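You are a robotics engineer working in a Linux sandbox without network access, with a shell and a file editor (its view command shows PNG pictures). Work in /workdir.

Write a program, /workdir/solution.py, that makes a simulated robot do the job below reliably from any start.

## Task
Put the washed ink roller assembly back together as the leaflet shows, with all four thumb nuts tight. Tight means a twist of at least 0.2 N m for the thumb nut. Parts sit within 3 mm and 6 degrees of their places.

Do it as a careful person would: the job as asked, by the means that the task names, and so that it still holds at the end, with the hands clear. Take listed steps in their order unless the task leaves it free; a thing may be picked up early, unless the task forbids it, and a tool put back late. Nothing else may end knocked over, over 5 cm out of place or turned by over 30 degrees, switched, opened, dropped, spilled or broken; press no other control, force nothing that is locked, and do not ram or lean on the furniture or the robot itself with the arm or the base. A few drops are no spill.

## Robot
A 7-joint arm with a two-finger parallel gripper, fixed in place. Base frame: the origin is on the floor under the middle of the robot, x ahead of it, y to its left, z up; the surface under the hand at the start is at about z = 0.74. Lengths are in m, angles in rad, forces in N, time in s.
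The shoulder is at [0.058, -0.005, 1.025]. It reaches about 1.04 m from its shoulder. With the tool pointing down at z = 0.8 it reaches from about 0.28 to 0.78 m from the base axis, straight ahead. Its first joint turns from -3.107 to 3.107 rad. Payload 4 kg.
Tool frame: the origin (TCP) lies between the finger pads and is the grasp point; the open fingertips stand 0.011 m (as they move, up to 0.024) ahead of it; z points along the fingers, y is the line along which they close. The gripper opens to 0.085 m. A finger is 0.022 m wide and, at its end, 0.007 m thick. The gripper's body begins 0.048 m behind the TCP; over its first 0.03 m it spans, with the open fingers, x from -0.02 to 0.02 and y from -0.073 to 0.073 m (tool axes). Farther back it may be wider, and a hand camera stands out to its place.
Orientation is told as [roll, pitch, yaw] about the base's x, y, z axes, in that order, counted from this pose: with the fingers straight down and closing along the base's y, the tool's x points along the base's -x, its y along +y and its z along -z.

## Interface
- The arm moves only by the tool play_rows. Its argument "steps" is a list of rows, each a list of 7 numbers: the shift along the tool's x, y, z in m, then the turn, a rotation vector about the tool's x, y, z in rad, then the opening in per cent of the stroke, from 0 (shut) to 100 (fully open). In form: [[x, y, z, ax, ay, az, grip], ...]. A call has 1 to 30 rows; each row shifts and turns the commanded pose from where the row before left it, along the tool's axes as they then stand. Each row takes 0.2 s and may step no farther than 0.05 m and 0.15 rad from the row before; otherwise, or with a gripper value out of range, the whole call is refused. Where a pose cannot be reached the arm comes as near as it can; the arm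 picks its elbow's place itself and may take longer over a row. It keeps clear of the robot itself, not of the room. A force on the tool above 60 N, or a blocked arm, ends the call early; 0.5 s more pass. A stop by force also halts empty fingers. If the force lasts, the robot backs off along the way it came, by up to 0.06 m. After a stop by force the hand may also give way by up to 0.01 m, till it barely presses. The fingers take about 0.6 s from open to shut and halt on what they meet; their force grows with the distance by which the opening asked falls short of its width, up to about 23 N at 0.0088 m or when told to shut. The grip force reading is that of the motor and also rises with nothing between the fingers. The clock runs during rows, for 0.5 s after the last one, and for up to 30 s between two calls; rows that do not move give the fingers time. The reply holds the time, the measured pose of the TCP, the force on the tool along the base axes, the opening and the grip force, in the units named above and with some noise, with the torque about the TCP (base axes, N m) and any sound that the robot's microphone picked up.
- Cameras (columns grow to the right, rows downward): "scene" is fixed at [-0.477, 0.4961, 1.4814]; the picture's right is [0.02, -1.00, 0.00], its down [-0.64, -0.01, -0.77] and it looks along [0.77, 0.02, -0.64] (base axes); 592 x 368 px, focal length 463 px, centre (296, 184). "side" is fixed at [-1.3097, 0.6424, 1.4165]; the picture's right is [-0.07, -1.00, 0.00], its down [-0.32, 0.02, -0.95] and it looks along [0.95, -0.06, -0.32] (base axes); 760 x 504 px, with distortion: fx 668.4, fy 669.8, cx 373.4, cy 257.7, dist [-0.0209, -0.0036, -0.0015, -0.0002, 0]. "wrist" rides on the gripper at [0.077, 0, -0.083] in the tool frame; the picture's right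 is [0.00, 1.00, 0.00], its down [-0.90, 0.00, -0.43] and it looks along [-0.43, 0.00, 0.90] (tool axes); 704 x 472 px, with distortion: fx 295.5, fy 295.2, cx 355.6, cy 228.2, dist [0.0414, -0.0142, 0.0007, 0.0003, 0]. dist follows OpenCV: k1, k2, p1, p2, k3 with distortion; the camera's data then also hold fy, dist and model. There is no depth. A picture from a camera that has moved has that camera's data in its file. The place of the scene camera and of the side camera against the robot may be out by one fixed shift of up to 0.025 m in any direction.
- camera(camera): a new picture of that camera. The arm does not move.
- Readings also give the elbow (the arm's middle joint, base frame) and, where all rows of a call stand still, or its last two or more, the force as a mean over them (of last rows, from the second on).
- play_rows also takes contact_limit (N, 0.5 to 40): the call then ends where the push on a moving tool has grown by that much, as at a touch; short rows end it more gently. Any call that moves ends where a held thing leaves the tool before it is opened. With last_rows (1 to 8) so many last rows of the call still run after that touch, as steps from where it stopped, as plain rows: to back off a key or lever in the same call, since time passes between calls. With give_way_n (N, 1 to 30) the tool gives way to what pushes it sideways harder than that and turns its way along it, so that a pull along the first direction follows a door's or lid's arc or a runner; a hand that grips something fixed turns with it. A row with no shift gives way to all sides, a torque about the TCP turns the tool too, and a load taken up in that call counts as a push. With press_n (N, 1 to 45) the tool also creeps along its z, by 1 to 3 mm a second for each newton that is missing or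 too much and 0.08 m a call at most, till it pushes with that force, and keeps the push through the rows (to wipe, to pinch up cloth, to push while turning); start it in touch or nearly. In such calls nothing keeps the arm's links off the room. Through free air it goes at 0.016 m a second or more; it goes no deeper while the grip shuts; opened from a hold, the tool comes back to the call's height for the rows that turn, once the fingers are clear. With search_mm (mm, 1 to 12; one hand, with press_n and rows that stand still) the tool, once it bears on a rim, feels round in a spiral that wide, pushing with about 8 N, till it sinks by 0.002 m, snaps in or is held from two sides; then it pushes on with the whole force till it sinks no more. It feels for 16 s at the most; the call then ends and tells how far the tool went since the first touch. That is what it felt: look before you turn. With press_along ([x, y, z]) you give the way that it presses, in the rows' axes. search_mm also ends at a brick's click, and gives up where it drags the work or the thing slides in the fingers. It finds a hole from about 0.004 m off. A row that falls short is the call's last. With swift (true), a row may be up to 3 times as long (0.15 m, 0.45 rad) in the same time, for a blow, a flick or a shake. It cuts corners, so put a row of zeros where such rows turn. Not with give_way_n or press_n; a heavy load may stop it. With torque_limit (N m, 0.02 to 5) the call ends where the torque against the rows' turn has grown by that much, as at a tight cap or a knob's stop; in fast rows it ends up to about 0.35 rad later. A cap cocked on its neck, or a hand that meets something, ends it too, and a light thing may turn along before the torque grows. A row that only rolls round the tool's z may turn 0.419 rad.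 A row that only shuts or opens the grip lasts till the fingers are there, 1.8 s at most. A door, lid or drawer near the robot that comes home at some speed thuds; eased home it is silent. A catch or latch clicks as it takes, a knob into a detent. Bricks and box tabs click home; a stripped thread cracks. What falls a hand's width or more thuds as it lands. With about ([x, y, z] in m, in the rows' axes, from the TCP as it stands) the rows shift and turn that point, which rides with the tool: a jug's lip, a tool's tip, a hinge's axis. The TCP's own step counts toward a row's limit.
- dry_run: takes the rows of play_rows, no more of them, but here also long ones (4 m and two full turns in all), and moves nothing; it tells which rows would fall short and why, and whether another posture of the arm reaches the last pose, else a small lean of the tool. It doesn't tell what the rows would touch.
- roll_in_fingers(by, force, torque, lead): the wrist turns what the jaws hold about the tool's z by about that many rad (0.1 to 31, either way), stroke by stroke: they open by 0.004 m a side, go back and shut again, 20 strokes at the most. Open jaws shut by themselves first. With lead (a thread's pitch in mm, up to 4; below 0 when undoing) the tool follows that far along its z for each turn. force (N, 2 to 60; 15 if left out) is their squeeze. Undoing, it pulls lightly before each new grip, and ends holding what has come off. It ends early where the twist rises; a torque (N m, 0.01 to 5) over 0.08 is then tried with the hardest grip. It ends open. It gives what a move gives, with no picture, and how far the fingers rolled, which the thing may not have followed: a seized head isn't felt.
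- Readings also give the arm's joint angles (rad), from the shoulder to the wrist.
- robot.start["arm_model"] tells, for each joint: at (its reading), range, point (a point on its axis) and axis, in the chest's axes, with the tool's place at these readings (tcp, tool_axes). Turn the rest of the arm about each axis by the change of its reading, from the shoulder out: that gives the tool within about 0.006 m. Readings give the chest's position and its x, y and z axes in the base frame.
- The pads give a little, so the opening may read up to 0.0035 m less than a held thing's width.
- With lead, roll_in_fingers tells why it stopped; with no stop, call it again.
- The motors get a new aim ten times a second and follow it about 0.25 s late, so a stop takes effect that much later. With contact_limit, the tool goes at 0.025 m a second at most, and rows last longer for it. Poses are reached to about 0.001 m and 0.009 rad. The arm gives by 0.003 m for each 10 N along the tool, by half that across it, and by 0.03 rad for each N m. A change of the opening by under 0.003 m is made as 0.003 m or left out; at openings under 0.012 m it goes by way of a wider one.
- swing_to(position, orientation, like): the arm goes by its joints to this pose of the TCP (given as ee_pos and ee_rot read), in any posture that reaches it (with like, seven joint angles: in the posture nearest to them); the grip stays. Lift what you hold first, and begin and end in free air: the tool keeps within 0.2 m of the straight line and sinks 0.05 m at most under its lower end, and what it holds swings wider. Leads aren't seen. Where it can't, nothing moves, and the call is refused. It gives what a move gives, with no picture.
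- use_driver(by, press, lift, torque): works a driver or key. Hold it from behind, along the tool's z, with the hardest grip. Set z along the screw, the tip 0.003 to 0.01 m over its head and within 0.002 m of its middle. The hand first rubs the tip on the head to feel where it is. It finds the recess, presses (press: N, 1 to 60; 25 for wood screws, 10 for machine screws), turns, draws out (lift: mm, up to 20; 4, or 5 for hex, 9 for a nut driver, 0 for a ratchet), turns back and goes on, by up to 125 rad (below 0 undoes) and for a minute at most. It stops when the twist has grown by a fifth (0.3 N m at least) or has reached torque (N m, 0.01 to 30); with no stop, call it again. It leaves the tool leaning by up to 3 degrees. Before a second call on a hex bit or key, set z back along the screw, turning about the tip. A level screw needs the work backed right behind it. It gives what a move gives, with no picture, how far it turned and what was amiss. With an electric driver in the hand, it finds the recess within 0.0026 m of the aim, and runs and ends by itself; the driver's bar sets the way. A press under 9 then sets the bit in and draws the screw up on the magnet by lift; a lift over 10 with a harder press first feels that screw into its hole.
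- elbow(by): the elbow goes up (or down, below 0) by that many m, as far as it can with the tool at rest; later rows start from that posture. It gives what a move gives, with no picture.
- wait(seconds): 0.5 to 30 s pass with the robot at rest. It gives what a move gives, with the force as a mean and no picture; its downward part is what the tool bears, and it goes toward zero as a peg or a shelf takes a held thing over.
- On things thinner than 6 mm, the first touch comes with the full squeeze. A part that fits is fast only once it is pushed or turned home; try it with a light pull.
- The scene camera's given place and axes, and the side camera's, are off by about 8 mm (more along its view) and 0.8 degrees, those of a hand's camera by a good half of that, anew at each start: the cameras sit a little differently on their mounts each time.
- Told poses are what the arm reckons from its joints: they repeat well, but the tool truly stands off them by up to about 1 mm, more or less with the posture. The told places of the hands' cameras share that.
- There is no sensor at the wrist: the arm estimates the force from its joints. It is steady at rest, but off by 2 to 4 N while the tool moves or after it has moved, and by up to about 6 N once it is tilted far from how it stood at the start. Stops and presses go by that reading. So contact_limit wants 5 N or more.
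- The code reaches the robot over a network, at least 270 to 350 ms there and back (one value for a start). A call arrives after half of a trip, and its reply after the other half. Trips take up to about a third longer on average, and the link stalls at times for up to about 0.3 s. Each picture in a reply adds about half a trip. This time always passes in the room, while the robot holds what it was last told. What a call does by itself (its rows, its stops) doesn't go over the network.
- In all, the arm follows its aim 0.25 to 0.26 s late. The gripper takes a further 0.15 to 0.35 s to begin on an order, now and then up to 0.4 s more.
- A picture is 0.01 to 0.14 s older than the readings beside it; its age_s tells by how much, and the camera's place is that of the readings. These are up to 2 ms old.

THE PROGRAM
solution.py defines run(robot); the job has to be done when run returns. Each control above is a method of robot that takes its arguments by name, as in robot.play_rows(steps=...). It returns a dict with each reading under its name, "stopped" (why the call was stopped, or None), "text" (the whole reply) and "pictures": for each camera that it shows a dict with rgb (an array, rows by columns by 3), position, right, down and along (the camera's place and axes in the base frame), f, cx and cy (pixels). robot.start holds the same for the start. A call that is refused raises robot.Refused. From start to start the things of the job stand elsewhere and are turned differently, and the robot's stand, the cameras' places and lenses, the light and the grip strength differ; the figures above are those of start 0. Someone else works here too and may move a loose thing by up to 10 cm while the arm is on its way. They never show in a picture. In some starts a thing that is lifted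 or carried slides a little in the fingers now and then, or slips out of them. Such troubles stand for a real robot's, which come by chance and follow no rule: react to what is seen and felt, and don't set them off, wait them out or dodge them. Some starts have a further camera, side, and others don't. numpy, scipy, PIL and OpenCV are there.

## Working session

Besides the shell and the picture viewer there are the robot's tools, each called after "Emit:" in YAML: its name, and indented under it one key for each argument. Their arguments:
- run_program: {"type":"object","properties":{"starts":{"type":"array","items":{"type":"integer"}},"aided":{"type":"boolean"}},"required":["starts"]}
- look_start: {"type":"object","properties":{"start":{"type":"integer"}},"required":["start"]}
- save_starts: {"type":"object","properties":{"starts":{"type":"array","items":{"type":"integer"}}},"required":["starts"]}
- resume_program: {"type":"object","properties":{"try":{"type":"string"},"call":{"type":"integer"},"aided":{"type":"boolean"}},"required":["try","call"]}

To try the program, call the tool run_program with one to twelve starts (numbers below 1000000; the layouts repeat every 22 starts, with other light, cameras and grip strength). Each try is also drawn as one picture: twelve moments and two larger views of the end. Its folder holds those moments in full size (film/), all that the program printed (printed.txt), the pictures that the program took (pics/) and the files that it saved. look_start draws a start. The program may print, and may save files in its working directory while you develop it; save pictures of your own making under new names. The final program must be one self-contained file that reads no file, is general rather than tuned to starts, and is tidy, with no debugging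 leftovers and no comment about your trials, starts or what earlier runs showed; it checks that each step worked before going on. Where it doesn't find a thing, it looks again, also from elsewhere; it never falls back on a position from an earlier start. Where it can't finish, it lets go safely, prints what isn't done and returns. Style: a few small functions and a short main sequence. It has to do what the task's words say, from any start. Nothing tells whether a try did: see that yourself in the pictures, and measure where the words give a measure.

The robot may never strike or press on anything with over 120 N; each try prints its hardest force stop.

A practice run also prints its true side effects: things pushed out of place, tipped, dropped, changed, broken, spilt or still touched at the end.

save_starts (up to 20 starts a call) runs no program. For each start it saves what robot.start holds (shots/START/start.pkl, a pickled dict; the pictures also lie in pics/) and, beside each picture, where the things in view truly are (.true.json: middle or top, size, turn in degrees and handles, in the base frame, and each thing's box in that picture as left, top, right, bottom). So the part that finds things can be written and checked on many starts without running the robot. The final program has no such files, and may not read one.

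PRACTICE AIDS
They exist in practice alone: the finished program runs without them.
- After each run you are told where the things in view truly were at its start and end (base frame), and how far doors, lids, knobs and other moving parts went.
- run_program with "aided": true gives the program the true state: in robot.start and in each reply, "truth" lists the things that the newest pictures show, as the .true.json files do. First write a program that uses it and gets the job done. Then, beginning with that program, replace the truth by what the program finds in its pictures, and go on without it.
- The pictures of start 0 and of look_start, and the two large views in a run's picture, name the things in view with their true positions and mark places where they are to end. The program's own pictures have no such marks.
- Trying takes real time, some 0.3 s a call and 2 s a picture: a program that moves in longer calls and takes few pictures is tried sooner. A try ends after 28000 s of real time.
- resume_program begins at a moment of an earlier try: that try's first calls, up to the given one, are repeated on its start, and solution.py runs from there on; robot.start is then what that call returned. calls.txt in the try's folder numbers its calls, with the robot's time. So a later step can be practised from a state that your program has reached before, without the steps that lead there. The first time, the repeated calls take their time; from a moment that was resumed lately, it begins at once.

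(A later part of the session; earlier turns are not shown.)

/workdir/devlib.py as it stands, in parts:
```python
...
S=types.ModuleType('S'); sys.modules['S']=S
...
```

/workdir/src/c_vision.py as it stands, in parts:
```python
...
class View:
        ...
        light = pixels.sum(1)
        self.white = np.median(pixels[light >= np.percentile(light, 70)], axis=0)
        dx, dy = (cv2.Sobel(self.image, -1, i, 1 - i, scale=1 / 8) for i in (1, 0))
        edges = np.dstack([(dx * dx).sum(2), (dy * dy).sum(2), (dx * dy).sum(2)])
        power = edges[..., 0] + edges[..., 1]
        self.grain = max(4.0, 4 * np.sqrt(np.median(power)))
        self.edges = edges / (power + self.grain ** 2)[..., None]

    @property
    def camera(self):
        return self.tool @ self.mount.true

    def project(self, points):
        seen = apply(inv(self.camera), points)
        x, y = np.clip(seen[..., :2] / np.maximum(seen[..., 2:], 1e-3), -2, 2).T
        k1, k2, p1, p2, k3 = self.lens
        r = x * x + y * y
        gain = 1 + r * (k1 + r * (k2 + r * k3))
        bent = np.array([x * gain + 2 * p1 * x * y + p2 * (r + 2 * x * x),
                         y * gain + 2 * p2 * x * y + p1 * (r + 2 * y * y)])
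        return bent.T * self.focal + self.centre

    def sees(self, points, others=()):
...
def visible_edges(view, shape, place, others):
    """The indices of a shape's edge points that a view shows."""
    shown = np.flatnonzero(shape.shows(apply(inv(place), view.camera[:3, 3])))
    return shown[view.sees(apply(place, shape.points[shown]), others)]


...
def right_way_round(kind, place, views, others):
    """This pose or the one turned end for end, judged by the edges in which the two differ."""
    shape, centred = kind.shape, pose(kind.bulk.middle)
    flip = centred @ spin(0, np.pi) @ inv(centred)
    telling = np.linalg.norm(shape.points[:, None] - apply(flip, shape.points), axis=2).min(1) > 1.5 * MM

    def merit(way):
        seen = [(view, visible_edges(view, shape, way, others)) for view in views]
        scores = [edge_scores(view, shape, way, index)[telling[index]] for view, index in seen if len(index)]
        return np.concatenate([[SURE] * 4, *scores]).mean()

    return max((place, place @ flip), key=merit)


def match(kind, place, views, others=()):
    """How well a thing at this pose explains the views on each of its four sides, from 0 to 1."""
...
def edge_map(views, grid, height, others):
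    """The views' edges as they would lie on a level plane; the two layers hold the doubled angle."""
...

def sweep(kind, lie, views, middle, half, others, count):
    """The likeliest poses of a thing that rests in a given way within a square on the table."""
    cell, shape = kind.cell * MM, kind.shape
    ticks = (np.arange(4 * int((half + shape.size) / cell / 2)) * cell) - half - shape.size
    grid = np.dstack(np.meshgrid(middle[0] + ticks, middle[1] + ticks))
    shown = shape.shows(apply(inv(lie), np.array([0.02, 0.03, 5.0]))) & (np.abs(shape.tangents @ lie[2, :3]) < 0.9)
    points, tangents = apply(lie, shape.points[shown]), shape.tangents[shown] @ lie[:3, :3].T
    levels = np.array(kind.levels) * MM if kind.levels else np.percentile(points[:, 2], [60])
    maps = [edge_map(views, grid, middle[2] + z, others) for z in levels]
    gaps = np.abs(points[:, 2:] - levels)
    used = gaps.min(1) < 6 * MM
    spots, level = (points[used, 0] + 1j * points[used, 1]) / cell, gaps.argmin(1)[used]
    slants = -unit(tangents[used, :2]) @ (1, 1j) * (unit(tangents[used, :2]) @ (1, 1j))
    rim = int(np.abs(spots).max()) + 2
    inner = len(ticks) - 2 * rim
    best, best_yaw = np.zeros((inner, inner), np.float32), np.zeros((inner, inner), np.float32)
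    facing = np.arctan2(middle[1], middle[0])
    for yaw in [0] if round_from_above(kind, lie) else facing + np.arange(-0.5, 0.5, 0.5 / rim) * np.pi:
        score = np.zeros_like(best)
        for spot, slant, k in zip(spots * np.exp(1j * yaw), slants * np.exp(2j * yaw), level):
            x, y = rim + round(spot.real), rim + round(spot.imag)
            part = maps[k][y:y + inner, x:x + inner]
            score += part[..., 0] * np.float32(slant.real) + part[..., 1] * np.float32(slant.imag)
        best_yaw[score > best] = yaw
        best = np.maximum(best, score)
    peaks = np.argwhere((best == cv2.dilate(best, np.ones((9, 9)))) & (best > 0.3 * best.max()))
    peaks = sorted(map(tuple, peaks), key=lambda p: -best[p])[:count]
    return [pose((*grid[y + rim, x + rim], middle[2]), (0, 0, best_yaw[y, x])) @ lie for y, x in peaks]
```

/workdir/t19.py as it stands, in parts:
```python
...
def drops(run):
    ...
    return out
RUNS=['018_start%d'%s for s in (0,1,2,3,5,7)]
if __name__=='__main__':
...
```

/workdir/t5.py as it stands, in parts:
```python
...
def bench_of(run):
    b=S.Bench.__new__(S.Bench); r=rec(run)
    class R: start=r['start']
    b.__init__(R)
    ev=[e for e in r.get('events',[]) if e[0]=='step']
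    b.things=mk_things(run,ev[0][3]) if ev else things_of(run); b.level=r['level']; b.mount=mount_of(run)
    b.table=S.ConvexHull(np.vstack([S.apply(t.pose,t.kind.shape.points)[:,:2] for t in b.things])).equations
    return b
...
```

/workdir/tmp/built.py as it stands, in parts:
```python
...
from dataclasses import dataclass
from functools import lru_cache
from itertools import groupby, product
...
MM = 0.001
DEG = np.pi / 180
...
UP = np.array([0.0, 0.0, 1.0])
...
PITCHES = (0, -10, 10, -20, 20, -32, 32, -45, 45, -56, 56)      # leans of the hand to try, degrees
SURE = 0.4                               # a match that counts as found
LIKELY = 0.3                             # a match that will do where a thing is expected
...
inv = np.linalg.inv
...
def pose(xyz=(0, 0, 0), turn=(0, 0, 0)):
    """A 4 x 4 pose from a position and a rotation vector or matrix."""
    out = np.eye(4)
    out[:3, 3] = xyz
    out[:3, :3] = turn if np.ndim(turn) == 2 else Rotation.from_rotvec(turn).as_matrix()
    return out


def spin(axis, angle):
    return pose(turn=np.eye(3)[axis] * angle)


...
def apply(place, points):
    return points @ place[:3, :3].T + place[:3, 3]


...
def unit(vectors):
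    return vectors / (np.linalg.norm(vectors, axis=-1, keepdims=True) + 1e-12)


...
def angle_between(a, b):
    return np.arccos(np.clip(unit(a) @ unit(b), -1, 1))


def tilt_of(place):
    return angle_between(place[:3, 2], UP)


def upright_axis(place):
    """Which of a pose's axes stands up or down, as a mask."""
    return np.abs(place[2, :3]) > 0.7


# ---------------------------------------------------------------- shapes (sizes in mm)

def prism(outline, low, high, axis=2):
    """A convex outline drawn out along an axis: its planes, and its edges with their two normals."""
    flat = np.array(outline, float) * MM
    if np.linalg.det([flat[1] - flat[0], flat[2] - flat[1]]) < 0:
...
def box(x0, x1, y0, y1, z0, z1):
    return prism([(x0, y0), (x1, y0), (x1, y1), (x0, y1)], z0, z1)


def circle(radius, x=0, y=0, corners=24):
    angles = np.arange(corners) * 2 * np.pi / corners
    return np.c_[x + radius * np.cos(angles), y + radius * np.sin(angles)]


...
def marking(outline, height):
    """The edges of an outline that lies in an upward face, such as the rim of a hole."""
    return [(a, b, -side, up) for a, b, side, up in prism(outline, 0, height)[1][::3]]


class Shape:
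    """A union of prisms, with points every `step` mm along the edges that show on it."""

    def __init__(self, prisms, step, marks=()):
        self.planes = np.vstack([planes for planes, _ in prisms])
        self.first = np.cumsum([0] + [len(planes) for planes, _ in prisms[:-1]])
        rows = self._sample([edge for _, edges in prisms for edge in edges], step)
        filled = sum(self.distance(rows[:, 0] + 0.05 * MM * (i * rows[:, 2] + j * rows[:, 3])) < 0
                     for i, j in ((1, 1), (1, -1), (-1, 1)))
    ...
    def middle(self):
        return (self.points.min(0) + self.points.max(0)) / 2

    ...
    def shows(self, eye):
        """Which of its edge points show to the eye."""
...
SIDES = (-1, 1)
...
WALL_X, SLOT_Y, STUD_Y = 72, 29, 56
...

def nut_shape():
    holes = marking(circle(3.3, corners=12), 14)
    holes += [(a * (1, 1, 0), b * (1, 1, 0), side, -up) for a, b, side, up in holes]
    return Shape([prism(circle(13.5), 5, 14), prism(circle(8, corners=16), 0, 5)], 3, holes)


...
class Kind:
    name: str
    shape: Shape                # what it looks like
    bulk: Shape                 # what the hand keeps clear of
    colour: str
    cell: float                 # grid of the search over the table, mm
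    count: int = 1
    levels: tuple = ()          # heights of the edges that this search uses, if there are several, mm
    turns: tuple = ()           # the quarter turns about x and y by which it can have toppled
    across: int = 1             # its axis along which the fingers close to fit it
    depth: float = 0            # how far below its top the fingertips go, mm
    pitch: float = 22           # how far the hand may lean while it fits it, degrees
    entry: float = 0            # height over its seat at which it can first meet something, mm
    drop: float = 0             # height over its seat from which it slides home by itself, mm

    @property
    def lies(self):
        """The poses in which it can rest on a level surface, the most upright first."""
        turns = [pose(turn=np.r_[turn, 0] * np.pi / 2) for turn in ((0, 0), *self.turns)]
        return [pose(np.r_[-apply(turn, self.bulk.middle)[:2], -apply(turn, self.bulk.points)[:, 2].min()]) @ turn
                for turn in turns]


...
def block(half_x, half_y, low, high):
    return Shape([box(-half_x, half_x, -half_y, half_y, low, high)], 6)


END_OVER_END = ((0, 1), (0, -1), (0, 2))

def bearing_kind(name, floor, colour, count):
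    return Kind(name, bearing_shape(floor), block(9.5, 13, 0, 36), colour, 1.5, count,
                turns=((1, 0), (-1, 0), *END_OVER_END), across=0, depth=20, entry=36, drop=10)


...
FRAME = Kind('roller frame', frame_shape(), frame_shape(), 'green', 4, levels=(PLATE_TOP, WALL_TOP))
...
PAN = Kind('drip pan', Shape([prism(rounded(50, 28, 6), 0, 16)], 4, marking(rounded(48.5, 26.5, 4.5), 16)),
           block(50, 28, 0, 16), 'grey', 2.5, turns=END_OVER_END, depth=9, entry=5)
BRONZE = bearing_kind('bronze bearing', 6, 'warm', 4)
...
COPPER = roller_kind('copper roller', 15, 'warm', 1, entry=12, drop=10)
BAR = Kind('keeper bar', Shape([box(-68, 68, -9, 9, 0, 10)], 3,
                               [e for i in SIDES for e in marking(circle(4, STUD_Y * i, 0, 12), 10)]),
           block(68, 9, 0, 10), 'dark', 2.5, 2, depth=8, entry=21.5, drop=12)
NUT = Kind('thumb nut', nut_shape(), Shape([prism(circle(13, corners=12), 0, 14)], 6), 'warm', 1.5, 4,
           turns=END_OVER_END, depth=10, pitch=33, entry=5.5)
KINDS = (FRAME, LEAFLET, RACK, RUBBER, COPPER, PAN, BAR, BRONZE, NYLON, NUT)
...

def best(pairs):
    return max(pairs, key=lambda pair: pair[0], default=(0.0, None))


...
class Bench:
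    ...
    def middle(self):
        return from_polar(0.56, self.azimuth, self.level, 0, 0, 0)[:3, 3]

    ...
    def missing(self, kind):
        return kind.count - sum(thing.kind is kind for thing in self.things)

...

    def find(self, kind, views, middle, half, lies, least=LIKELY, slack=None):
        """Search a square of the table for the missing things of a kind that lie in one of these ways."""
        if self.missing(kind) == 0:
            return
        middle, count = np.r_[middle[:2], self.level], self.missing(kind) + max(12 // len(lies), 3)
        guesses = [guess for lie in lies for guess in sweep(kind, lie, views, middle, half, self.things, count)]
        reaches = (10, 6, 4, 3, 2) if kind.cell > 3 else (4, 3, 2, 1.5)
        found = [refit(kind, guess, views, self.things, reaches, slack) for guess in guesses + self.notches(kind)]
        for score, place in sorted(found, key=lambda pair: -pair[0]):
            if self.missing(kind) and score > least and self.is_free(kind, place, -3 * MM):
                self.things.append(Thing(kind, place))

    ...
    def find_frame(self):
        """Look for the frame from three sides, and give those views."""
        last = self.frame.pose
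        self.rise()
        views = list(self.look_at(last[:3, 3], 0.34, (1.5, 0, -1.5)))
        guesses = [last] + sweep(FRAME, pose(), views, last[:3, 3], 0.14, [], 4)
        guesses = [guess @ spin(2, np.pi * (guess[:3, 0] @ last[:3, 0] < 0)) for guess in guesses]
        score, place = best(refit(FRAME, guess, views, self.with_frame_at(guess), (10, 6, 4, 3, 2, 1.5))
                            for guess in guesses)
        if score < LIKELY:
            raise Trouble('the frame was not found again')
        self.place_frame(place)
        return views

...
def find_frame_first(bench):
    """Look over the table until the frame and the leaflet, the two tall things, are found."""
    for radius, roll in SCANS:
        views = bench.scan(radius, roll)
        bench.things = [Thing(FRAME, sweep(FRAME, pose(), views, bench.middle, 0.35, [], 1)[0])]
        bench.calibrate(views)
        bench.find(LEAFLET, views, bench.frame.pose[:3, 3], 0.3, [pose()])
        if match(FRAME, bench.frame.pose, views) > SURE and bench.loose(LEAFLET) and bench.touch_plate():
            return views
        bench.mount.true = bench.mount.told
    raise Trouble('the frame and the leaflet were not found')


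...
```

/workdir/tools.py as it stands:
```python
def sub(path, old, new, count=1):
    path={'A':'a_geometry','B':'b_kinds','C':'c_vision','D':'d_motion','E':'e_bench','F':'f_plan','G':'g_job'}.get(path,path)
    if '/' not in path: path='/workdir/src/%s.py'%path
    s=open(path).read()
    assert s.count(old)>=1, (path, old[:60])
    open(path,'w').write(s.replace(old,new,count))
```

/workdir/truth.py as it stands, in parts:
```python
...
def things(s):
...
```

View /workdir/tmp/a.png

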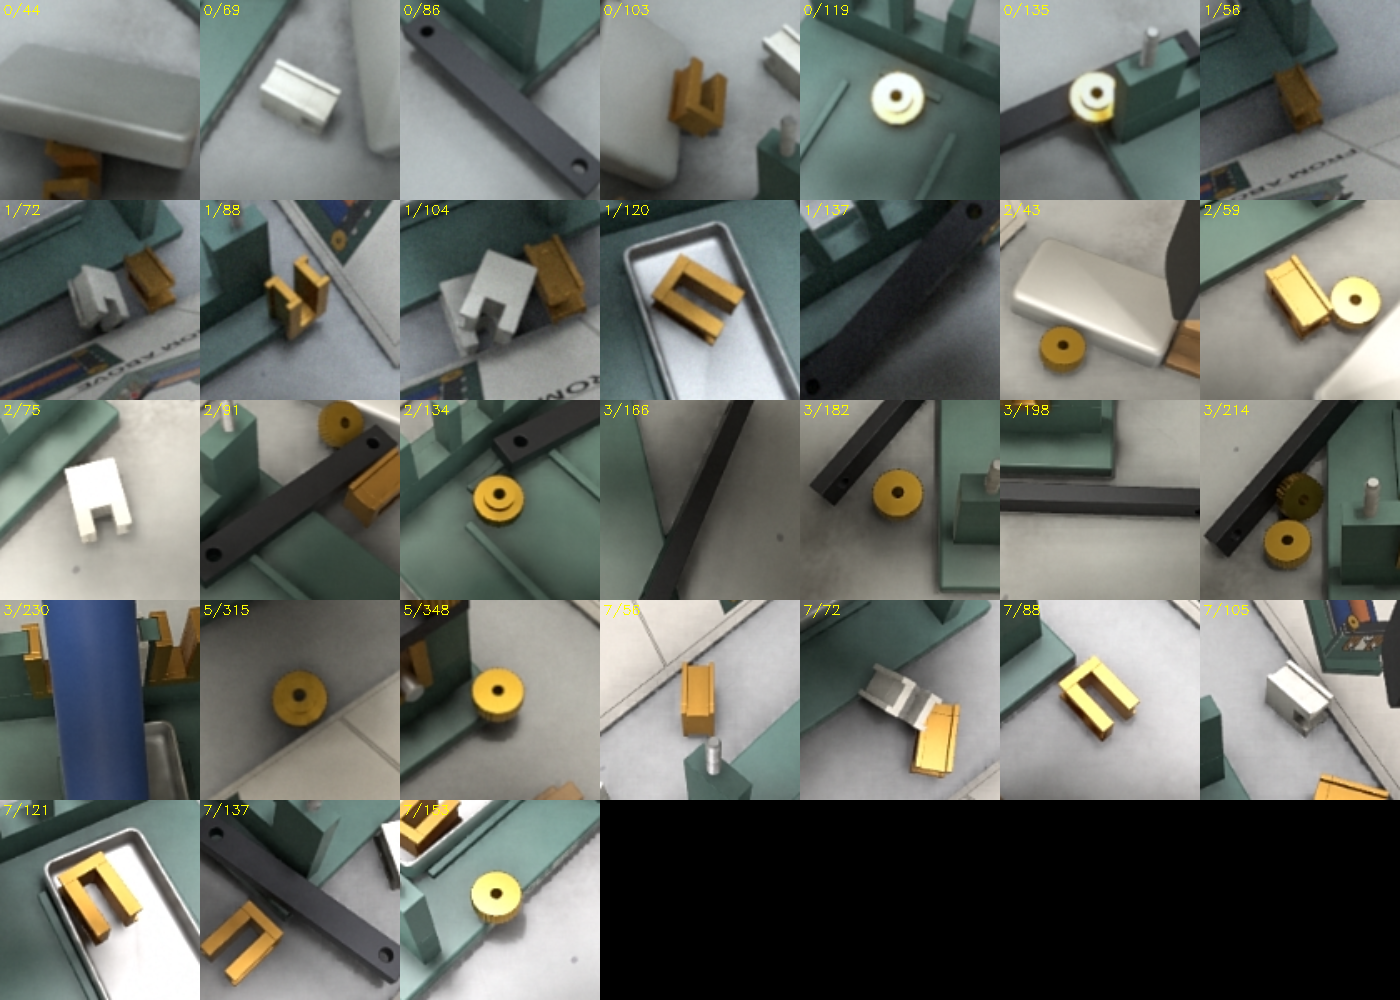

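```bash
cd /workdir; python - <<'E'
from tools import sub
sub('A','from functools import lru_cache','from functools import cached_property, lru_cache')
sub('A','''def upright_axis(place):
    """Which of a pose's axes stands up or down, as a mask."""
    return np.abs(place[2, :3]) > 0.7
''','''def upright_axis(place):
    """Which of a pose's axes stands most nearly up or down, as a mask."""
    return np.arange(3) == np.abs(place[2, :3]).argmax()


def squared(place):
    """A pose turned the short way until that axis stands straight."""
    axis = place[:3, :3] @ (upright_axis(place) * np.sign(place[2, :3]))
    return pose(turn=unit(np.cross(axis, UP)) * angle_between(axis, UP)) @ place
''')
sub('A','''def nut_shape():
    holes = marking(circle(3.3, corners=12), 14)
    holes += [(a * (1, 1, 0), b * (1, 1, 0), side, -up) for a, b, side, up in holes]
    return Shape([prism(circle(13.5), 5, 14), prism(circle(8, corners=16), 0, 5)], 3, holes)
''','''def pan_bulk():
    walls = [box(48.5 * i, 50 * i, -28, 28, 0, 16) for i in SIDES] + [box(-50, 50, 26.5 * j, 28 * j, 0, 16) for j in SIDES]
    return Shape([box(-50, 50, -28, 28, 0, 1.5)] + walls, 6)


def bar_shape():
    return Shape([box(-68, 68, -9, 9, 0, 10)], 3, [edge for i in SIDES for edge in hole(4, STUD_Y * i, 10)])


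def nut_shape():
    return Shape([prism(circle(13.5), 5, 14), prism(circle(8, corners=16), 0, 5)], 3, hole(3.3, 0, 14))
''')
sub('A','''class Shape:''','''def hole(radius, x, height):
    """The two rims of a hole that goes right through."""
    top = marking(circle(radius, x, 0, 12), height)
    return top + [(a * (1, 1, 0), b * (1, 1, 0), side, -up) for a, b, side, up in top]


class Shape:''')
sub('B','''    turns: tuple = ()           # the quarter turns about x and y by which it can have toppled
''','''    turns: tuple = ()           # the turns about x and y by which it can have toppled, degrees
    rolls: tuple = (0,)         # the turns about x and about y to try where it may lean on something
    tilts: tuple = range(-45, 46, 11)
''')
sub('B','''    @property
    def lies(self):
        """The poses in which it can rest on a level surface, the most upright first."""
        turns = [pose(turn=np.r_[turn, 0] * np.pi / 2) for turn in ((0, 0), *self.turns)]
        return [pose(np.r_[-apply(turn, self.bulk.middle)[:2], -apply(turn, self.bulk.points)[:, 2].min()]) @ turn
                for turn in turns]
''','''    def resting(self, roll, tilt):
        """Its pose on a level surface after these turns."""
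        turn = spin(1, tilt * DEG) @ spin(0, roll * DEG)
        return pose(np.r_[-apply(turn, self.bulk.middle)[:2], -apply(turn, self.bulk.points)[:, 2].min()]) @ turn

    @cached_property
    def lies(self):
        """The poses in which it can be put on the table, the most upright first."""
        return [self.resting(*turn) for turn in ((0, 0), *self.turns)]
''')
sub('B','''END_OVER_END = ((0, 1), (0, -1), (0, 2))''','''END_OVER_END = ((0, 90), (0, -90), (0, 180))''')
sub('B','''                turns=((1, 0), (-1, 0), *END_OVER_END), across=0, depth=20, entry=36, drop=10)''',
'''                turns=((90, 0), (-90, 0), *END_OVER_END), rolls=range(0, 360, 30), tilts=range(-90, 91, 30),
                across=0, depth=20, entry=36, drop=10)''')
sub('B','''           block(50, 28, 0, 16), 'grey', 2.5, turns=END_OVER_END, depth=9, entry=5)''',
'''           pan_bulk(), 'grey', 2.5, turns=END_OVER_END, rolls=range(0, 360, 20), depth=9, entry=5)''')
sub('B','''BAR = Kind('keeper bar', Shape([box(-68, 68, -9, 9, 0, 10)], 3,
                               [e for i in SIDES for e in marking(circle(4, STUD_Y * i, 0, 12), 10)]),
           block(68, 9, 0, 10), 'dark', 2.5, 2, depth=8, entry=21.5, drop=12)''',
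'''BAR = Kind('keeper bar', bar_shape(), block(68, 9, 0, 10), 'dark', 2.5, 2,
           turns=((50, 0), (-50, 0), (90, 0)), rolls=range(-60, 91, 30), depth=8, entry=21.5, drop=12)''')
sub('B','''           turns=END_OVER_END, depth=10,''','''           turns=END_OVER_END, tilts=range(0, 360, 20), depth=10,''')
sub('C','''    return max((place, place @ flip), key=merit)''','''    return max(sorted((place, place @ flip), key=tilt_of), key=merit)''')
s=open('src/c_vision.py').read()
i=s.index('def sweep(')
s=s[:i]+'''def template(kind, lie, exact):
    """A resting thing's edges from above: their places and doubled angles as complex numbers, and their heights in mm.

    Unless `exact`, only the edges near its chief levels are kept.
    """
    shape = kind.shape
    shown = shape.shows(apply(inv(lie), np.array([0.02, 0.03, 5.0]))) & (np.abs(shape.tangents @ lie[2, :3]) < 0.9)
    points, tangents = apply(lie, shape.points[shown]), shape.tangents[shown] @ lie[:3, :3].T
    heights = points[:, 2] / MM
    levels = np.arange(0, 200, RUNG) if exact else np.array(kind.levels or [np.percentile(heights, 60)])
    gaps = np.abs(heights[:, None] - levels)
    used = gaps.min(1) < 6
    return points[used, :2] @ (1, 1j), -(unit(tangents[used, :2]) @ (1, 1j)) ** 2, levels[gaps.argmin(1)[used]]


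def sweep(kind, lies, views, middle, half, others, count, rungs=1):
    """For each lie the likeliest poses of a thing within a square on the table, or so many rungs over it."""
    cell, rim = kind.cell * MM, int(kind.shape.size / (kind.cell * MM)) + 2
    ticks = (np.arange(4 * int((half / cell + rim) / 2)) - rim) * cell - half
    grid, inner = np.dstack(np.meshgrid(middle[0] + ticks, middle[1] + ticks)), len(ticks) - 2 * rim
    layer = lru_cache(None)(lambda level: edge_map(views, grid, middle[2] + level * MM, others).transpose(2, 0, 1))
    yaws = np.arctan2(middle[1], middle[0]) + np.arange(-0.5, 0.5, 0.5 / rim) * np.pi
    for lie in lies:
        spots, slants, levels = template(kind, lie, rungs > 1)
        maps = {level: np.stack([layer(level + RUNG * k) for k in range(rungs)], axis=1) for level in set(levels)}
        best, best_yaw = np.zeros((2, rungs, inner, inner), np.float32)
        for yaw in [0] if kind is NUT and abs(lie[2, 2]) > 0.99 else yaws:
            score = np.zeros_like(best)
            for spot, slant, level in zip(spots * np.exp(1j * yaw) / cell, slants * np.exp(2j * yaw), levels):
                x, y = rim + round(spot.real), rim + round(spot.imag)
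                part = maps[level][..., y:y + inner, x:x + inner]
                score += part[0] * np.float32(slant.real) + part[1] * np.float32(slant.imag)
            best_yaw[score > best] = yaw
            best = np.maximum(best, score)
        peaks = np.argwhere((best == cv2.dilate(best.max(0), np.ones((9, 9)))) & (best > 0.3 * best.max()))
        for k, y, x in sorted(map(tuple, peaks), key=lambda peak: -best[peak])[:count]:
            yield pose((*grid[y + rim, x + rim], middle[2] + k * RUNG * MM), (0, 0, best_yaw[k, y, x])) @ lie
'''
open('src/c_vision.py','w').write(s)
sub('A','''SURE = 0.4 ''','''RUNG = 6                                 # the step of a search in height, mm
SURE = 0.4 ''')
sub('E','''    def find(self, kind, views, middle, half, lies, least=LIKELY, slack=None):''','''    def find(self, kind, views, middle, half, lies, least=LIKELY, rungs=1):''')
sub('E','''        middle, count = np.r_[middle[:2], self.level], self.missing(kind) + max(12 // len(lies), 3)
        guesses = [guess for lie in lies for guess in sweep(kind, lie, views, middle, half, self.things, count)]
        reaches = (10, 6, 4, 3, 2) if kind.cell > 3 else (4, 3, 2, 1.5)
''','''        middle, count = np.r_[middle[:2], self.level], self.missing(kind) + 15 // len(lies) + 1
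        guesses = list(sweep(kind, lies, views, middle, half, self.things, count, rungs))
        reaches = (10, 6, 4, 3, 2) if kind.cell > 3 else (4, 3, 2, 1.5)
        slack = FREE if rungs > 1 else None
''')
sub('E','''def best(pairs):''','''FREE = [4 * MM] * 3 + [0.2] * 3     # the slack of a thing that need not lie level


def best(pairs):''')
sub('E','''guesses = [last] + sweep(FRAME, pose(), views, last[:3, 3], 0.14, [], 4)''','''guesses = [last, *sweep(FRAME, [pose()], views, last[:3, 3], 0.14, [], 4)]''')
sub('E','''sweep(FRAME, pose(), views, bench.middle, 0.35, [], 1)[0]''','''next(sweep(FRAME, [pose()], views, bench.middle, 0.35, [], 1))''')
E
cat > t20.py <<'E'
from t19 import *
from t5 import bench_of
def mask(V,things):
    for v in V:
        m=np.ones(v.image.shape[:2],np.float32)
        for t in things:
            sh=t.kind.shape; i=S.visible_edges(v,sh,t.pose,[o for o in things if o is not t])
            if not len(i): continue
            a,b=(v.project(S.apply(t.pose,sh.points[i]+k*0.002*sh.tangents[i])) for k in (-1,1))
            cv2.polylines(m,np.stack([a,b],1).round().astype(np.int32),False,0,4)
        v.edges=v.edges*m[...,None]
for run in sys.argv[2:]:
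    extra=[]
    for _,n,k,last,T,V,x in drops('018_start'+run):
        if x is None: continue
        b=bench_of('018_start'+run); b.things=T+extra; n0=len(b.things); b.missing=lambda kind: int(len(b.things)==n0); c=np.array(x['centre']); out=[]
        if sys.argv[1]=='m': mask(V,b.things)
        for lies,rungs,half in ((k.lies,1,.16),([k.resting(*t) for t in S.product(k.rolls,k.tilts)],8,.12)):
            t0=time.time(); b.things=b.things[:n0]; b.find(k,V,last[:3,3],half,lies,0.2,rungs)
            if len(b.things)>n0:
                t=b.things[-1]; out.append('%.2f err%4.0f tilt%4.0f t%.0f'%(S.match(k,t.pose,V,b.things[:n0]),1000*np.linalg.norm(S.apply(t.pose,k.bulk.middle)-c),np.degrees(S.tilt_of(t.pose)),time.time()-t0))
            else: out.append('none')
        print(run,n,k.name[:6],'tilt%4d z%3.0f'%(x['tilt'],(c[2]-b.level)*1000),' | '.join(out),flush=True)
        if len(b.things)>n0 and np.linalg.norm(S.apply(b.things[-1].pose,k.bulk.middle)-c)<.006: extra.append(b.things[-1])
E
(python t20.py n 0 1 5 > tmp/s1.txt 2>&1 &) ; timeout 570 python t20.py n 2 3 7 > tmp/s2.txt 2>&1; cat tmp/s1.txt tmp/s2.txt
```

```text
0 44 drip p tilt 138 z 25 none | 0.50 err   2 tilt  42 t187
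2 43 drip p tilt 180 z  8 0.48 err   2 tilt   0 t1 | 0.56 err   3 tilt 177 t185
```

```bash
cd /workdir; pkill -f t20.py; cat tmp/s1.txt | head -60; wc -l src/*; cat mk.py; cat tools.py
```

```text
0 44 drip p tilt 138 z 25 none | 0.50 err   2 tilt  42 t187
  274 src/a_geometry.py
  102 src/b_kinds.py
  242 src/c_vision.py
  157 src/d_motion.py
  307 src/e_bench.py
  130 src/f_plan.py
  207 src/g_job.py
 1419 total
import sys,glob
s=''.join(open(f).read() for f in sorted(glob.glob('/workdir/src/*.py')))
if 'final' not in sys.argv: s+=open('/workdir/dev/z_debug.py').read()
for a in sys.argv[1:]:
    if a.endswith('.py'): s+=open(a).read()
compile(s,'solution.py','exec'); open('/workdir/solution.py','w').write(s); print(len(s.split('\n')),'lines')
def sub(path, old, new, count=1):
    path={'A':'a_geometry','B':'b_kinds','C':'c_vision','D':'d_motion','E':'e_bench','F':'f_plan','G':'g_job'}.get(path,path)
    if '/' not in path: path='/workdir/src/%s.py'%path
    s=open(path).read()
    assert s.count(old)>=1, (path, old[:60])
    open(path,'w').write(s.replace(old,new,count))
```

```bash
cd /workdir; cat src/a_geometry.py src/b_kinds.py
```

```text
"""Reassemble the ink roller unit in the order of its leaflet.

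Edge models of the parts are matched to the hand camera's pictures. Every part is looked at before
it is gripped, measured again in the fingers over the frame, felt into its seat and then checked.
"""
from contextlib import suppress
from dataclasses import dataclass
from functools import cached_property, lru_cache
from itertools import groupby, product
from typing import NamedTuple

import cv2
import numpy as np
from scipy.spatial import ConvexHull
from scipy.spatial.transform import Rotation

MM = 0.001
DEG = np.pi / 180
TABLE_Z = 0.74                           # first guess; measured with the frame
SHOULDER = np.array([0.06, 0.0, 1.025])
UPPER_ARM, FOREARM, WRIST_TO_TCP = 0.421, 0.314, 0.31
LONGEST_REACH = 0.724                    # from the shoulder to the wrist
FINGERS_DOWN = np.diag([-1.0, 1.0, -1.0])
CAMERA_PLACE, CAMERA_AXIS = np.array([0.077, 0, -0.083]), np.array([-0.43, 0, 0.9])
UP = np.array([0.0, 0.0, 1.0])
STROKE = 0.085                           # the gripper's widest opening
PAD = 0.011                              # half a finger's width
PLAY = 0.010                             # how much wider than a thing the fingers open
HOVER = 0.065                            # how far the hand stands back to look at a thing
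CLEAR = 0.112                            # height over the table that clears the frame wherever it stands
PITCHES = (0, -10, 10, -20, 20, -32, 32, -45, 45, -56, 56)      # leans of the hand to try, degrees
RUNG = 6                                 # the step of a search in height, mm
SURE = 0.4                               # a match that counts as found
LIKELY = 0.3                             # a match that will do where a thing is expected
TIGHT = 0.2                              # the twist that each nut has to take, N m

inv = np.linalg.inv


class Trouble(Exception):
    """A step that cannot be finished."""


# ---------------------------------------------------------------- poses

def pose(xyz=(0, 0, 0), turn=(0, 0, 0)):
    """A 4 x 4 pose from a position and a rotation vector or matrix."""
    out = np.eye(4)
    out[:3, 3] = xyz
    out[:3, :3] = turn if np.ndim(turn) == 2 else Rotation.from_rotvec(turn).as_matrix()
    return out


def spin(axis, angle):
    return pose(turn=np.eye(3)[axis] * angle)


def raised(place, height):
    return pose((0, 0, height)) @ place


def backed(tool, distance):
    return tool @ pose((0, 0, -distance))


def apply(place, points):
    return points @ place[:3, :3].T + place[:3, 3]


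def rotvec(place):
    return Rotation.from_matrix(place[:3, :3]).as_rotvec()


def unit(vectors):
    return vectors / (np.linalg.norm(vectors, axis=-1, keepdims=True) + 1e-12)


def apart(a, b):
    return np.linalg.norm(a[:3, 3] - b[:3, 3])


def angle_between(a, b):
    return np.arccos(np.clip(unit(a) @ unit(b), -1, 1))


def tilt_of(place):
    return angle_between(place[:3, 2], UP)


def upright_axis(place):
    """Which of a pose's axes stands most nearly up or down, as a mask."""
    return np.arange(3) == np.abs(place[2, :3]).argmax()


def squared(place):
    """A pose turned the short way until that axis stands straight."""
    axis = place[:3, :3] @ (upright_axis(place) * np.sign(place[2, :3]))
    return pose(turn=unit(np.cross(axis, UP)) * angle_between(axis, UP)) @ place


# ---------------------------------------------------------------- shapes (sizes in mm)

def prism(outline, low, high, axis=2):
    """A convex outline drawn out along an axis: its planes, and its edges with their two normals."""
    flat = np.array(outline, float) * MM
    if np.linalg.det([flat[1] - flat[0], flat[2] - flat[1]]) < 0:
        flat = flat[::-1]
    low, high = sorted((low * MM, high * MM))
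    bottom, top = (np.roll(np.c_[flat, np.full(len(flat), z)], axis + 1, 1) for z in (low, high))
    up = np.eye(3)[axis]
    sides = unit(np.cross(np.roll(top, -1, 0) - top, up))
    planes = np.r_[np.c_[sides, (sides * top).sum(1)], [[*up, high], [*-up, -low]]]
    edges = []
    for i, side in enumerate(sides):
        j = (i + 1) % len(sides)
        edges += [(top[i], top[j], side, up), (bottom[i], bottom[j], side, -up),
                  (bottom[j], top[j], side, sides[j])]
    return planes, edges


def box(x0, x1, y0, y1, z0, z1):
    return prism([(x0, y0), (x1, y0), (x1, y1), (x0, y1)], z0, z1)


def circle(radius, x=0, y=0, corners=24):
    angles = np.arange(corners) * 2 * np.pi / corners
    return np.c_[x + radius * np.cos(angles), y + radius * np.sin(angles)]


def rounded(half_x, half_y, radius):
    arcs = [(np.sign(np.cos(a)), np.sign(np.sin(a)), a) for a in (np.arange(16) + 0.5) * np.pi / 8]
    return [(i * (half_x - radius) + radius * np.cos(a) / 0.98, j * (half_y - radius) + radius * np.sin(a) / 0.98)
            for i, j, a in arcs]


def marking(outline, height):
    """The edges of an outline that lies in an upward face, such as the rim of a hole."""
    return [(a, b, -side, up) for a, b, side, up in prism(outline, 0, height)[1][::3]]


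def hole(radius, x, height):
    """The two rims of a hole that goes right through."""
    top = marking(circle(radius, x, 0, 12), height)
    return top + [(a * (1, 1, 0), b * (1, 1, 0), side, -up) for a, b, side, up in top]


class Shape:
    """A union of prisms, with points every `step` mm along the edges that show on it."""

    def __init__(self, prisms, step, marks=()):
        self.planes = np.vstack([planes for planes, _ in prisms])
        self.first = np.cumsum([0] + [len(planes) for planes, _ in prisms[:-1]])
        rows = self._sample([edge for _, edges in prisms for edge in edges], step)
        filled = sum(self.distance(rows[:, 0] + 0.05 * MM * (i * rows[:, 2] + j * rows[:, 3])) < 0
                     for i, j in ((1, 1), (1, -1), (-1, 1)))
        rows = rows[filled % 2 == 0]
        if marks:
            rows = np.r_[rows, self._sample(marks, step)]
        self.points, self.tangents, self.face_a, self.face_b = rows.transpose(1, 0, 2)
        self.smooth = (self.face_a * self.face_b).sum(1) > 0.8
        self.size = np.linalg.norm(self.points, axis=1).max()
        spread = self.points[:, :2] / np.abs(self.points[:, :2]).max(0)
        self.side = np.c_[spread, -spread].argmax(1)

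    @staticmethod
    def _sample(edges, step):
        rows = []
        for a, b, face_a, face_b in edges:
            count = max(1, round(np.linalg.norm(b - a) / (step * MM)))
            rows += [(a + (b - a) * (k + 0.5) / count, unit(b - a), face_a, face_b) for k in range(count)]
        return np.array(rows)

    @property
    def middle(self):
        return (self.points.min(0) + self.points.max(0)) / 2

    def distance(self, points):
        """How far points lie outside (never overrated); below 0 inside."""
        outside = points @ self.planes[:, :3].T - self.planes[:, 3]
        return np.maximum.reduceat(outside, self.first, axis=1).min(1)

    def hides(self, points, eye, grown):
        """Which of the points this shape, grown by a margin, hides from the eye."""
        slope = (eye - points) @ self.planes[:, :3].T + 1e-12
        crossing = (self.planes[:, 3] + grown - points @ self.planes[:, :3].T) / slope
        enter = np.maximum.reduceat(np.where(slope < 0, crossing, 0), self.first, axis=1)
        leave = np.minimum.reduceat(np.where(slope > 0, crossing, 1), self.first, axis=1)
        return (np.maximum(enter, 0) < leave).any(1)

    def shows(self, eye):
        """Which of its edge points show to the eye."""
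        sight = eye - self.points
        outline = (sight * self.face_a).sum(1) * (sight * self.face_b).sum(1) < 0
        seen = outline | ~self.smooth
        seen[seen] = ~self.hides(self.points[seen], eye, -0.15 * MM)
        return seen


SIDES = (-1, 1)
CORNERS = list(product(SIDES, SIDES))
PLATE_TOP, SLOT_FLOOR, WALL_TOP, BAR_TOP, STUD_TOP = 14, 41, 77, 87, 98.5
WALL_X, SLOT_Y, STUD_Y = 72, 29, 56
NOTCHES_Y, NOTCH_Z = (-75, 0, 75), 29       # where the rollers' axes lie in the rack


def frame_shape():
    parts = [box(-99.6, 99.6, -74.6, 74.6, 0, PLATE_TOP)]
    for i in SIDES:
        parts += [box(66 * i, 78 * i, -68, 68, PLATE_TOP, SLOT_FLOOR),
                  box(-29, 29, 29.6 * i, 33.3 * i, PLATE_TOP, 19), box(51.3 * i, 55 * i, -18, 18, PLATE_TOP, 19)]
    for i, j in CORNERS:
        parts += [box(66 * i, 78 * i, 10.5 * j, 18.5 * j, SLOT_FLOOR, WALL_TOP),
                  box(66 * i, 78 * i, 39.5 * j, 68 * j, SLOT_FLOOR, WALL_TOP),
                  prism(circle(3, WALL_X * i, STUD_Y * j, 12), WALL_TOP, STUD_TOP)]
    return Shape(parts, 4)


def bearing_shape(floor):
    parts = [box(-9.5, 9.5, -5.5, 5.5, 0, floor)] + [box(-9.5, 9.5, 5.5 * j, 10 * j, 0, 36) for j in SIDES]
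    return Shape(parts + [box(6.5 * i, 9.5 * i, 10 * j, 13 * j, 0, 36) for i, j in CORNERS], 2)


def roller_shape(radius):
    return Shape([prism(circle(radius), -59.7, 59.7, axis=0), prism(circle(5, corners=16), -87.7, 87.7, axis=0)], 4)


def pan_bulk():
    walls = [box(48.5 * i, 50 * i, -28, 28, 0, 16) for i in SIDES] + [box(-50, 50, 26.5 * j, 28 * j, 0, 16) for j in SIDES]
    return Shape([box(-50, 50, -28, 28, 0, 1.5)] + walls, 6)


def bar_shape():
    return Shape([box(-68, 68, -9, 9, 0, 10)], 3, [edge for i in SIDES for edge in hole(4, STUD_Y * i, 10)])


def nut_shape():
    return Shape([prism(circle(13.5), 5, 14), prism(circle(8, corners=16), 0, 5)], 3, hole(3.3, 0, 14))


def rack_shape():
    return Shape([box(-84, 84, -110, 110, 0, 6)] + [box(67 * i, 77 * i, -110, 110, 6, 31) for i in SIDES], 5)


def leaflet_shape():
    """A sheet that leans back by 30 degrees on its stand, with its printed rules and its dark panel."""
    up, across, face = np.array([0.5, 0, 0.866]), np.array([0, 1.0, 0]), np.array([-0.866, 0, 0.5])
    level = [(s, -202, 202) for s in (11.5, 100, 188, 276)] + [(s, -147, -55) for s in (14, 83)]
    rising = [(y, 11.5, 276) for y in (-202, 0, 202)] + [(y, 14, 83) for y in (-147, -55)]
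    rules = [((s * up + a * across) * MM, (s * up + b * across) * MM, up, face) for s, a, b in level]
    rules += [((a * up + y * across) * MM, (b * up + y * across) * MM, across, face) for y, a, b in rising]
    return Shape([prism([(2.6, 1.5), (261.5, 151), (260.5, 153), (1.6, 3.5)], -210, 210, axis=1)], 8, rules)


def tip_ahead(opening):
    """How far the fingertips stand ahead of the TCP; they swing forward as they shut."""
    return np.sqrt(0.0575 ** 2 - (opening / 2 - 0.0057) ** 2) - 0.033


@lru_cache(maxsize=None)
def hand_shape(opening_mm, whole=False):
    """The fingers in the tool frame; if whole, also the wrist, the camera and the box behind it."""
    half, tip = opening_mm / 2, tip_ahead(opening_mm * MM) / MM
    swing = np.arccos((half - 5.7) / 57.5) - 0.99
    y, z = 30.6 + 31.7 * np.cos(swing), -83.5 + 31.7 * np.sin(swing)     # the outer knuckle
    pad = [(half, tip), (half + 7.5, tip), (half + 15, tip - 38), (half, tip - 38)]
    outer = [(half, tip - 37), (half + 30, tip - 44), (y + 9, z + 4), (y + 6, z - 8), (30, -95), (0, -95)]
    inner = [(half, tip - 41), (half + 13, tip - 38), (half + 17, tip - 47), (24, -84), (4, -80)]
    parts = [box(-36, 36, -36, 36, -110, -64)]
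    for j, (outline, side) in product(SIDES, ((pad, 11), (outer, 14), (inner, 20))):
        parts.append(prism(np.array(outline)[ConvexHull(outline).vertices] * (j, 1), -side, side, axis=0))
    if whole:
        parts += [prism(circle(48, corners=10), -360, -95), box(40, 112, -26, 26, -140, -70),
                  box(-78, -30, -32, 32, -150, -85)]
    return Shape(parts, 7)


# ---------------------------------------------------------------- the things of the job

@dataclass(eq=False)
class Kind:
    name: str
    shape: Shape                # what it looks like
    bulk: Shape                 # what the hand keeps clear of
    colour: str
    cell: float                 # grid of the search over the table, mm
    count: int = 1
    levels: tuple = ()          # heights of the edges that this search uses, if there are several, mm
    turns: tuple = ()           # the turns about x and y by which it can have toppled, degrees
    rolls: tuple = (0,)         # the turns about x and about y to try where it may lean on something
    tilts: tuple = range(-45, 46, 11)
    across: int = 1             # its axis along which the fingers close to fit it
    depth: float = 0            # how far below its top the fingertips go, mm
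    pitch: float = 22           # how far the hand may lean while it fits it, degrees
    entry: float = 0            # height over its seat at which it can first meet something, mm
    drop: float = 0             # height over its seat from which it slides home by itself, mm

    def resting(self, roll, tilt):
        """Its pose on a level surface after these turns."""
        turn = spin(1, tilt * DEG) @ spin(0, roll * DEG)
        return pose(np.r_[-apply(turn, self.bulk.middle)[:2], -apply(turn, self.bulk.points)[:, 2].min()]) @ turn

    @cached_property
    def lies(self):
        """The poses in which it can be put on the table, the most upright first."""
        return [self.resting(*turn) for turn in ((0, 0), *self.turns)]


@dataclass(eq=False)
class Thing:
    kind: Kind
    pose: np.ndarray
    seat: np.ndarray = None     # its place in the frame, once it is there


def width_of(kind, hold):
    """How wide a thing is between the fingers, given its pose in the tool frame."""
    return np.ptp(apply(hold, kind.bulk.points)[:, 1])


def block(half_x, half_y, low, high):
    return Shape([box(-half_x, half_x, -half_y, half_y, low, high)], 6)


END_OVER_END = ((0, 90), (0, -90), (0, 180))


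def bearing_kind(name, floor, colour, count):
    return Kind(name, bearing_shape(floor), block(9.5, 13, 0, 36), colour, 1.5, count,
                turns=((90, 0), (-90, 0), *END_OVER_END), rolls=range(0, 360, 30), tilts=range(-90, 91, 30),
                across=0, depth=20, entry=36, drop=10)


def roller_kind(name, radius, colour, count, entry, drop):
    shape = roller_shape(radius)
    return Kind(name, shape, shape, colour, 3, count, depth=radius + 7, entry=entry, drop=drop)


FRAME = Kind('roller frame', frame_shape(), frame_shape(), 'green', 4, levels=(PLATE_TOP, WALL_TOP))
LEAFLET = Kind('leaflet', leaflet_shape(), Shape([prism([(0, 0), (262, 151), (0, 190)], -210, 210, axis=1)], 12),
               'any', 6, levels=(6, 87, 163, 239, 261))
RACK = Kind('rack', rack_shape(), rack_shape(), 'warm', 4, levels=(6, 31))
PAN = Kind('drip pan', Shape([prism(rounded(50, 28, 6), 0, 16)], 4, marking(rounded(48.5, 26.5, 4.5), 16)),
           pan_bulk(), 'grey', 2.5, turns=END_OVER_END, rolls=range(0, 360, 20), depth=9, entry=5)
BRONZE = bearing_kind('bronze bearing', 6, 'warm', 4)
NYLON = bearing_kind('nylon bearing', 24, 'grey', 2)
RUBBER = roller_kind('rubber roller', 18, 'blue', 2, entry=30, drop=6)
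COPPER = roller_kind('copper roller', 15, 'warm', 1, entry=12, drop=10)
BAR = Kind('keeper bar', bar_shape(), block(68, 9, 0, 10), 'dark', 2.5, 2,
           turns=((50, 0), (-50, 0), (90, 0)), rolls=range(-60, 91, 30), depth=8, entry=21.5, drop=12)
NUT = Kind('thumb nut', nut_shape(), Shape([prism(circle(13, corners=12), 0, 14)], 6), 'warm', 1.5, 4,
           turns=END_OVER_END, tilts=range(0, 360, 20), depth=10, pitch=33, entry=5.5)
KINDS = (FRAME, LEAFLET, RACK, RUBBER, COPPER, PAN, BAR, BRONZE, NYLON, NUT)
ROLLERS = (RUBBER, COPPER)

NUT_TRAVEL, THREAD_LEAD = 6, 1      # how far a nut runs down its stud, in all and in one turn, mm


def usual_lie(kind):
    return pose((0, 0, NOTCH_Z * MM)) if kind in ROLLERS else pose()


def round_from_above(kind, place):
    return kind is NUT and upright_axis(place)[2]


def seat_at(x, y, z, yaw=0):
    return pose(np.array([x, y, z]) * MM, (0, 0, yaw))


STEPS = ([(PAN, seat_at(0, 0, PLATE_TOP))]
         + [(BRONZE, seat_at(WALL_X * i, SLOT_Y * j, SLOT_FLOOR)) for i, j in CORNERS]
         + [(NYLON, seat_at(WALL_X * i, 0, SLOT_FLOOR)) for i in SIDES]
         + [(RUBBER, seat_at(0, SLOT_Y * j, 52)) for j in SIDES]
         + [(COPPER, seat_at(0, 0, 70.2))]
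         + [(BAR, seat_at(WALL_X * i, 0, WALL_TOP, np.pi / 2)) for i in SIDES]
         + [(NUT, seat_at(WALL_X * i, STUD_Y * j, BAR_TOP + NUT_TRAVEL)) for i, j in CORNERS])
```

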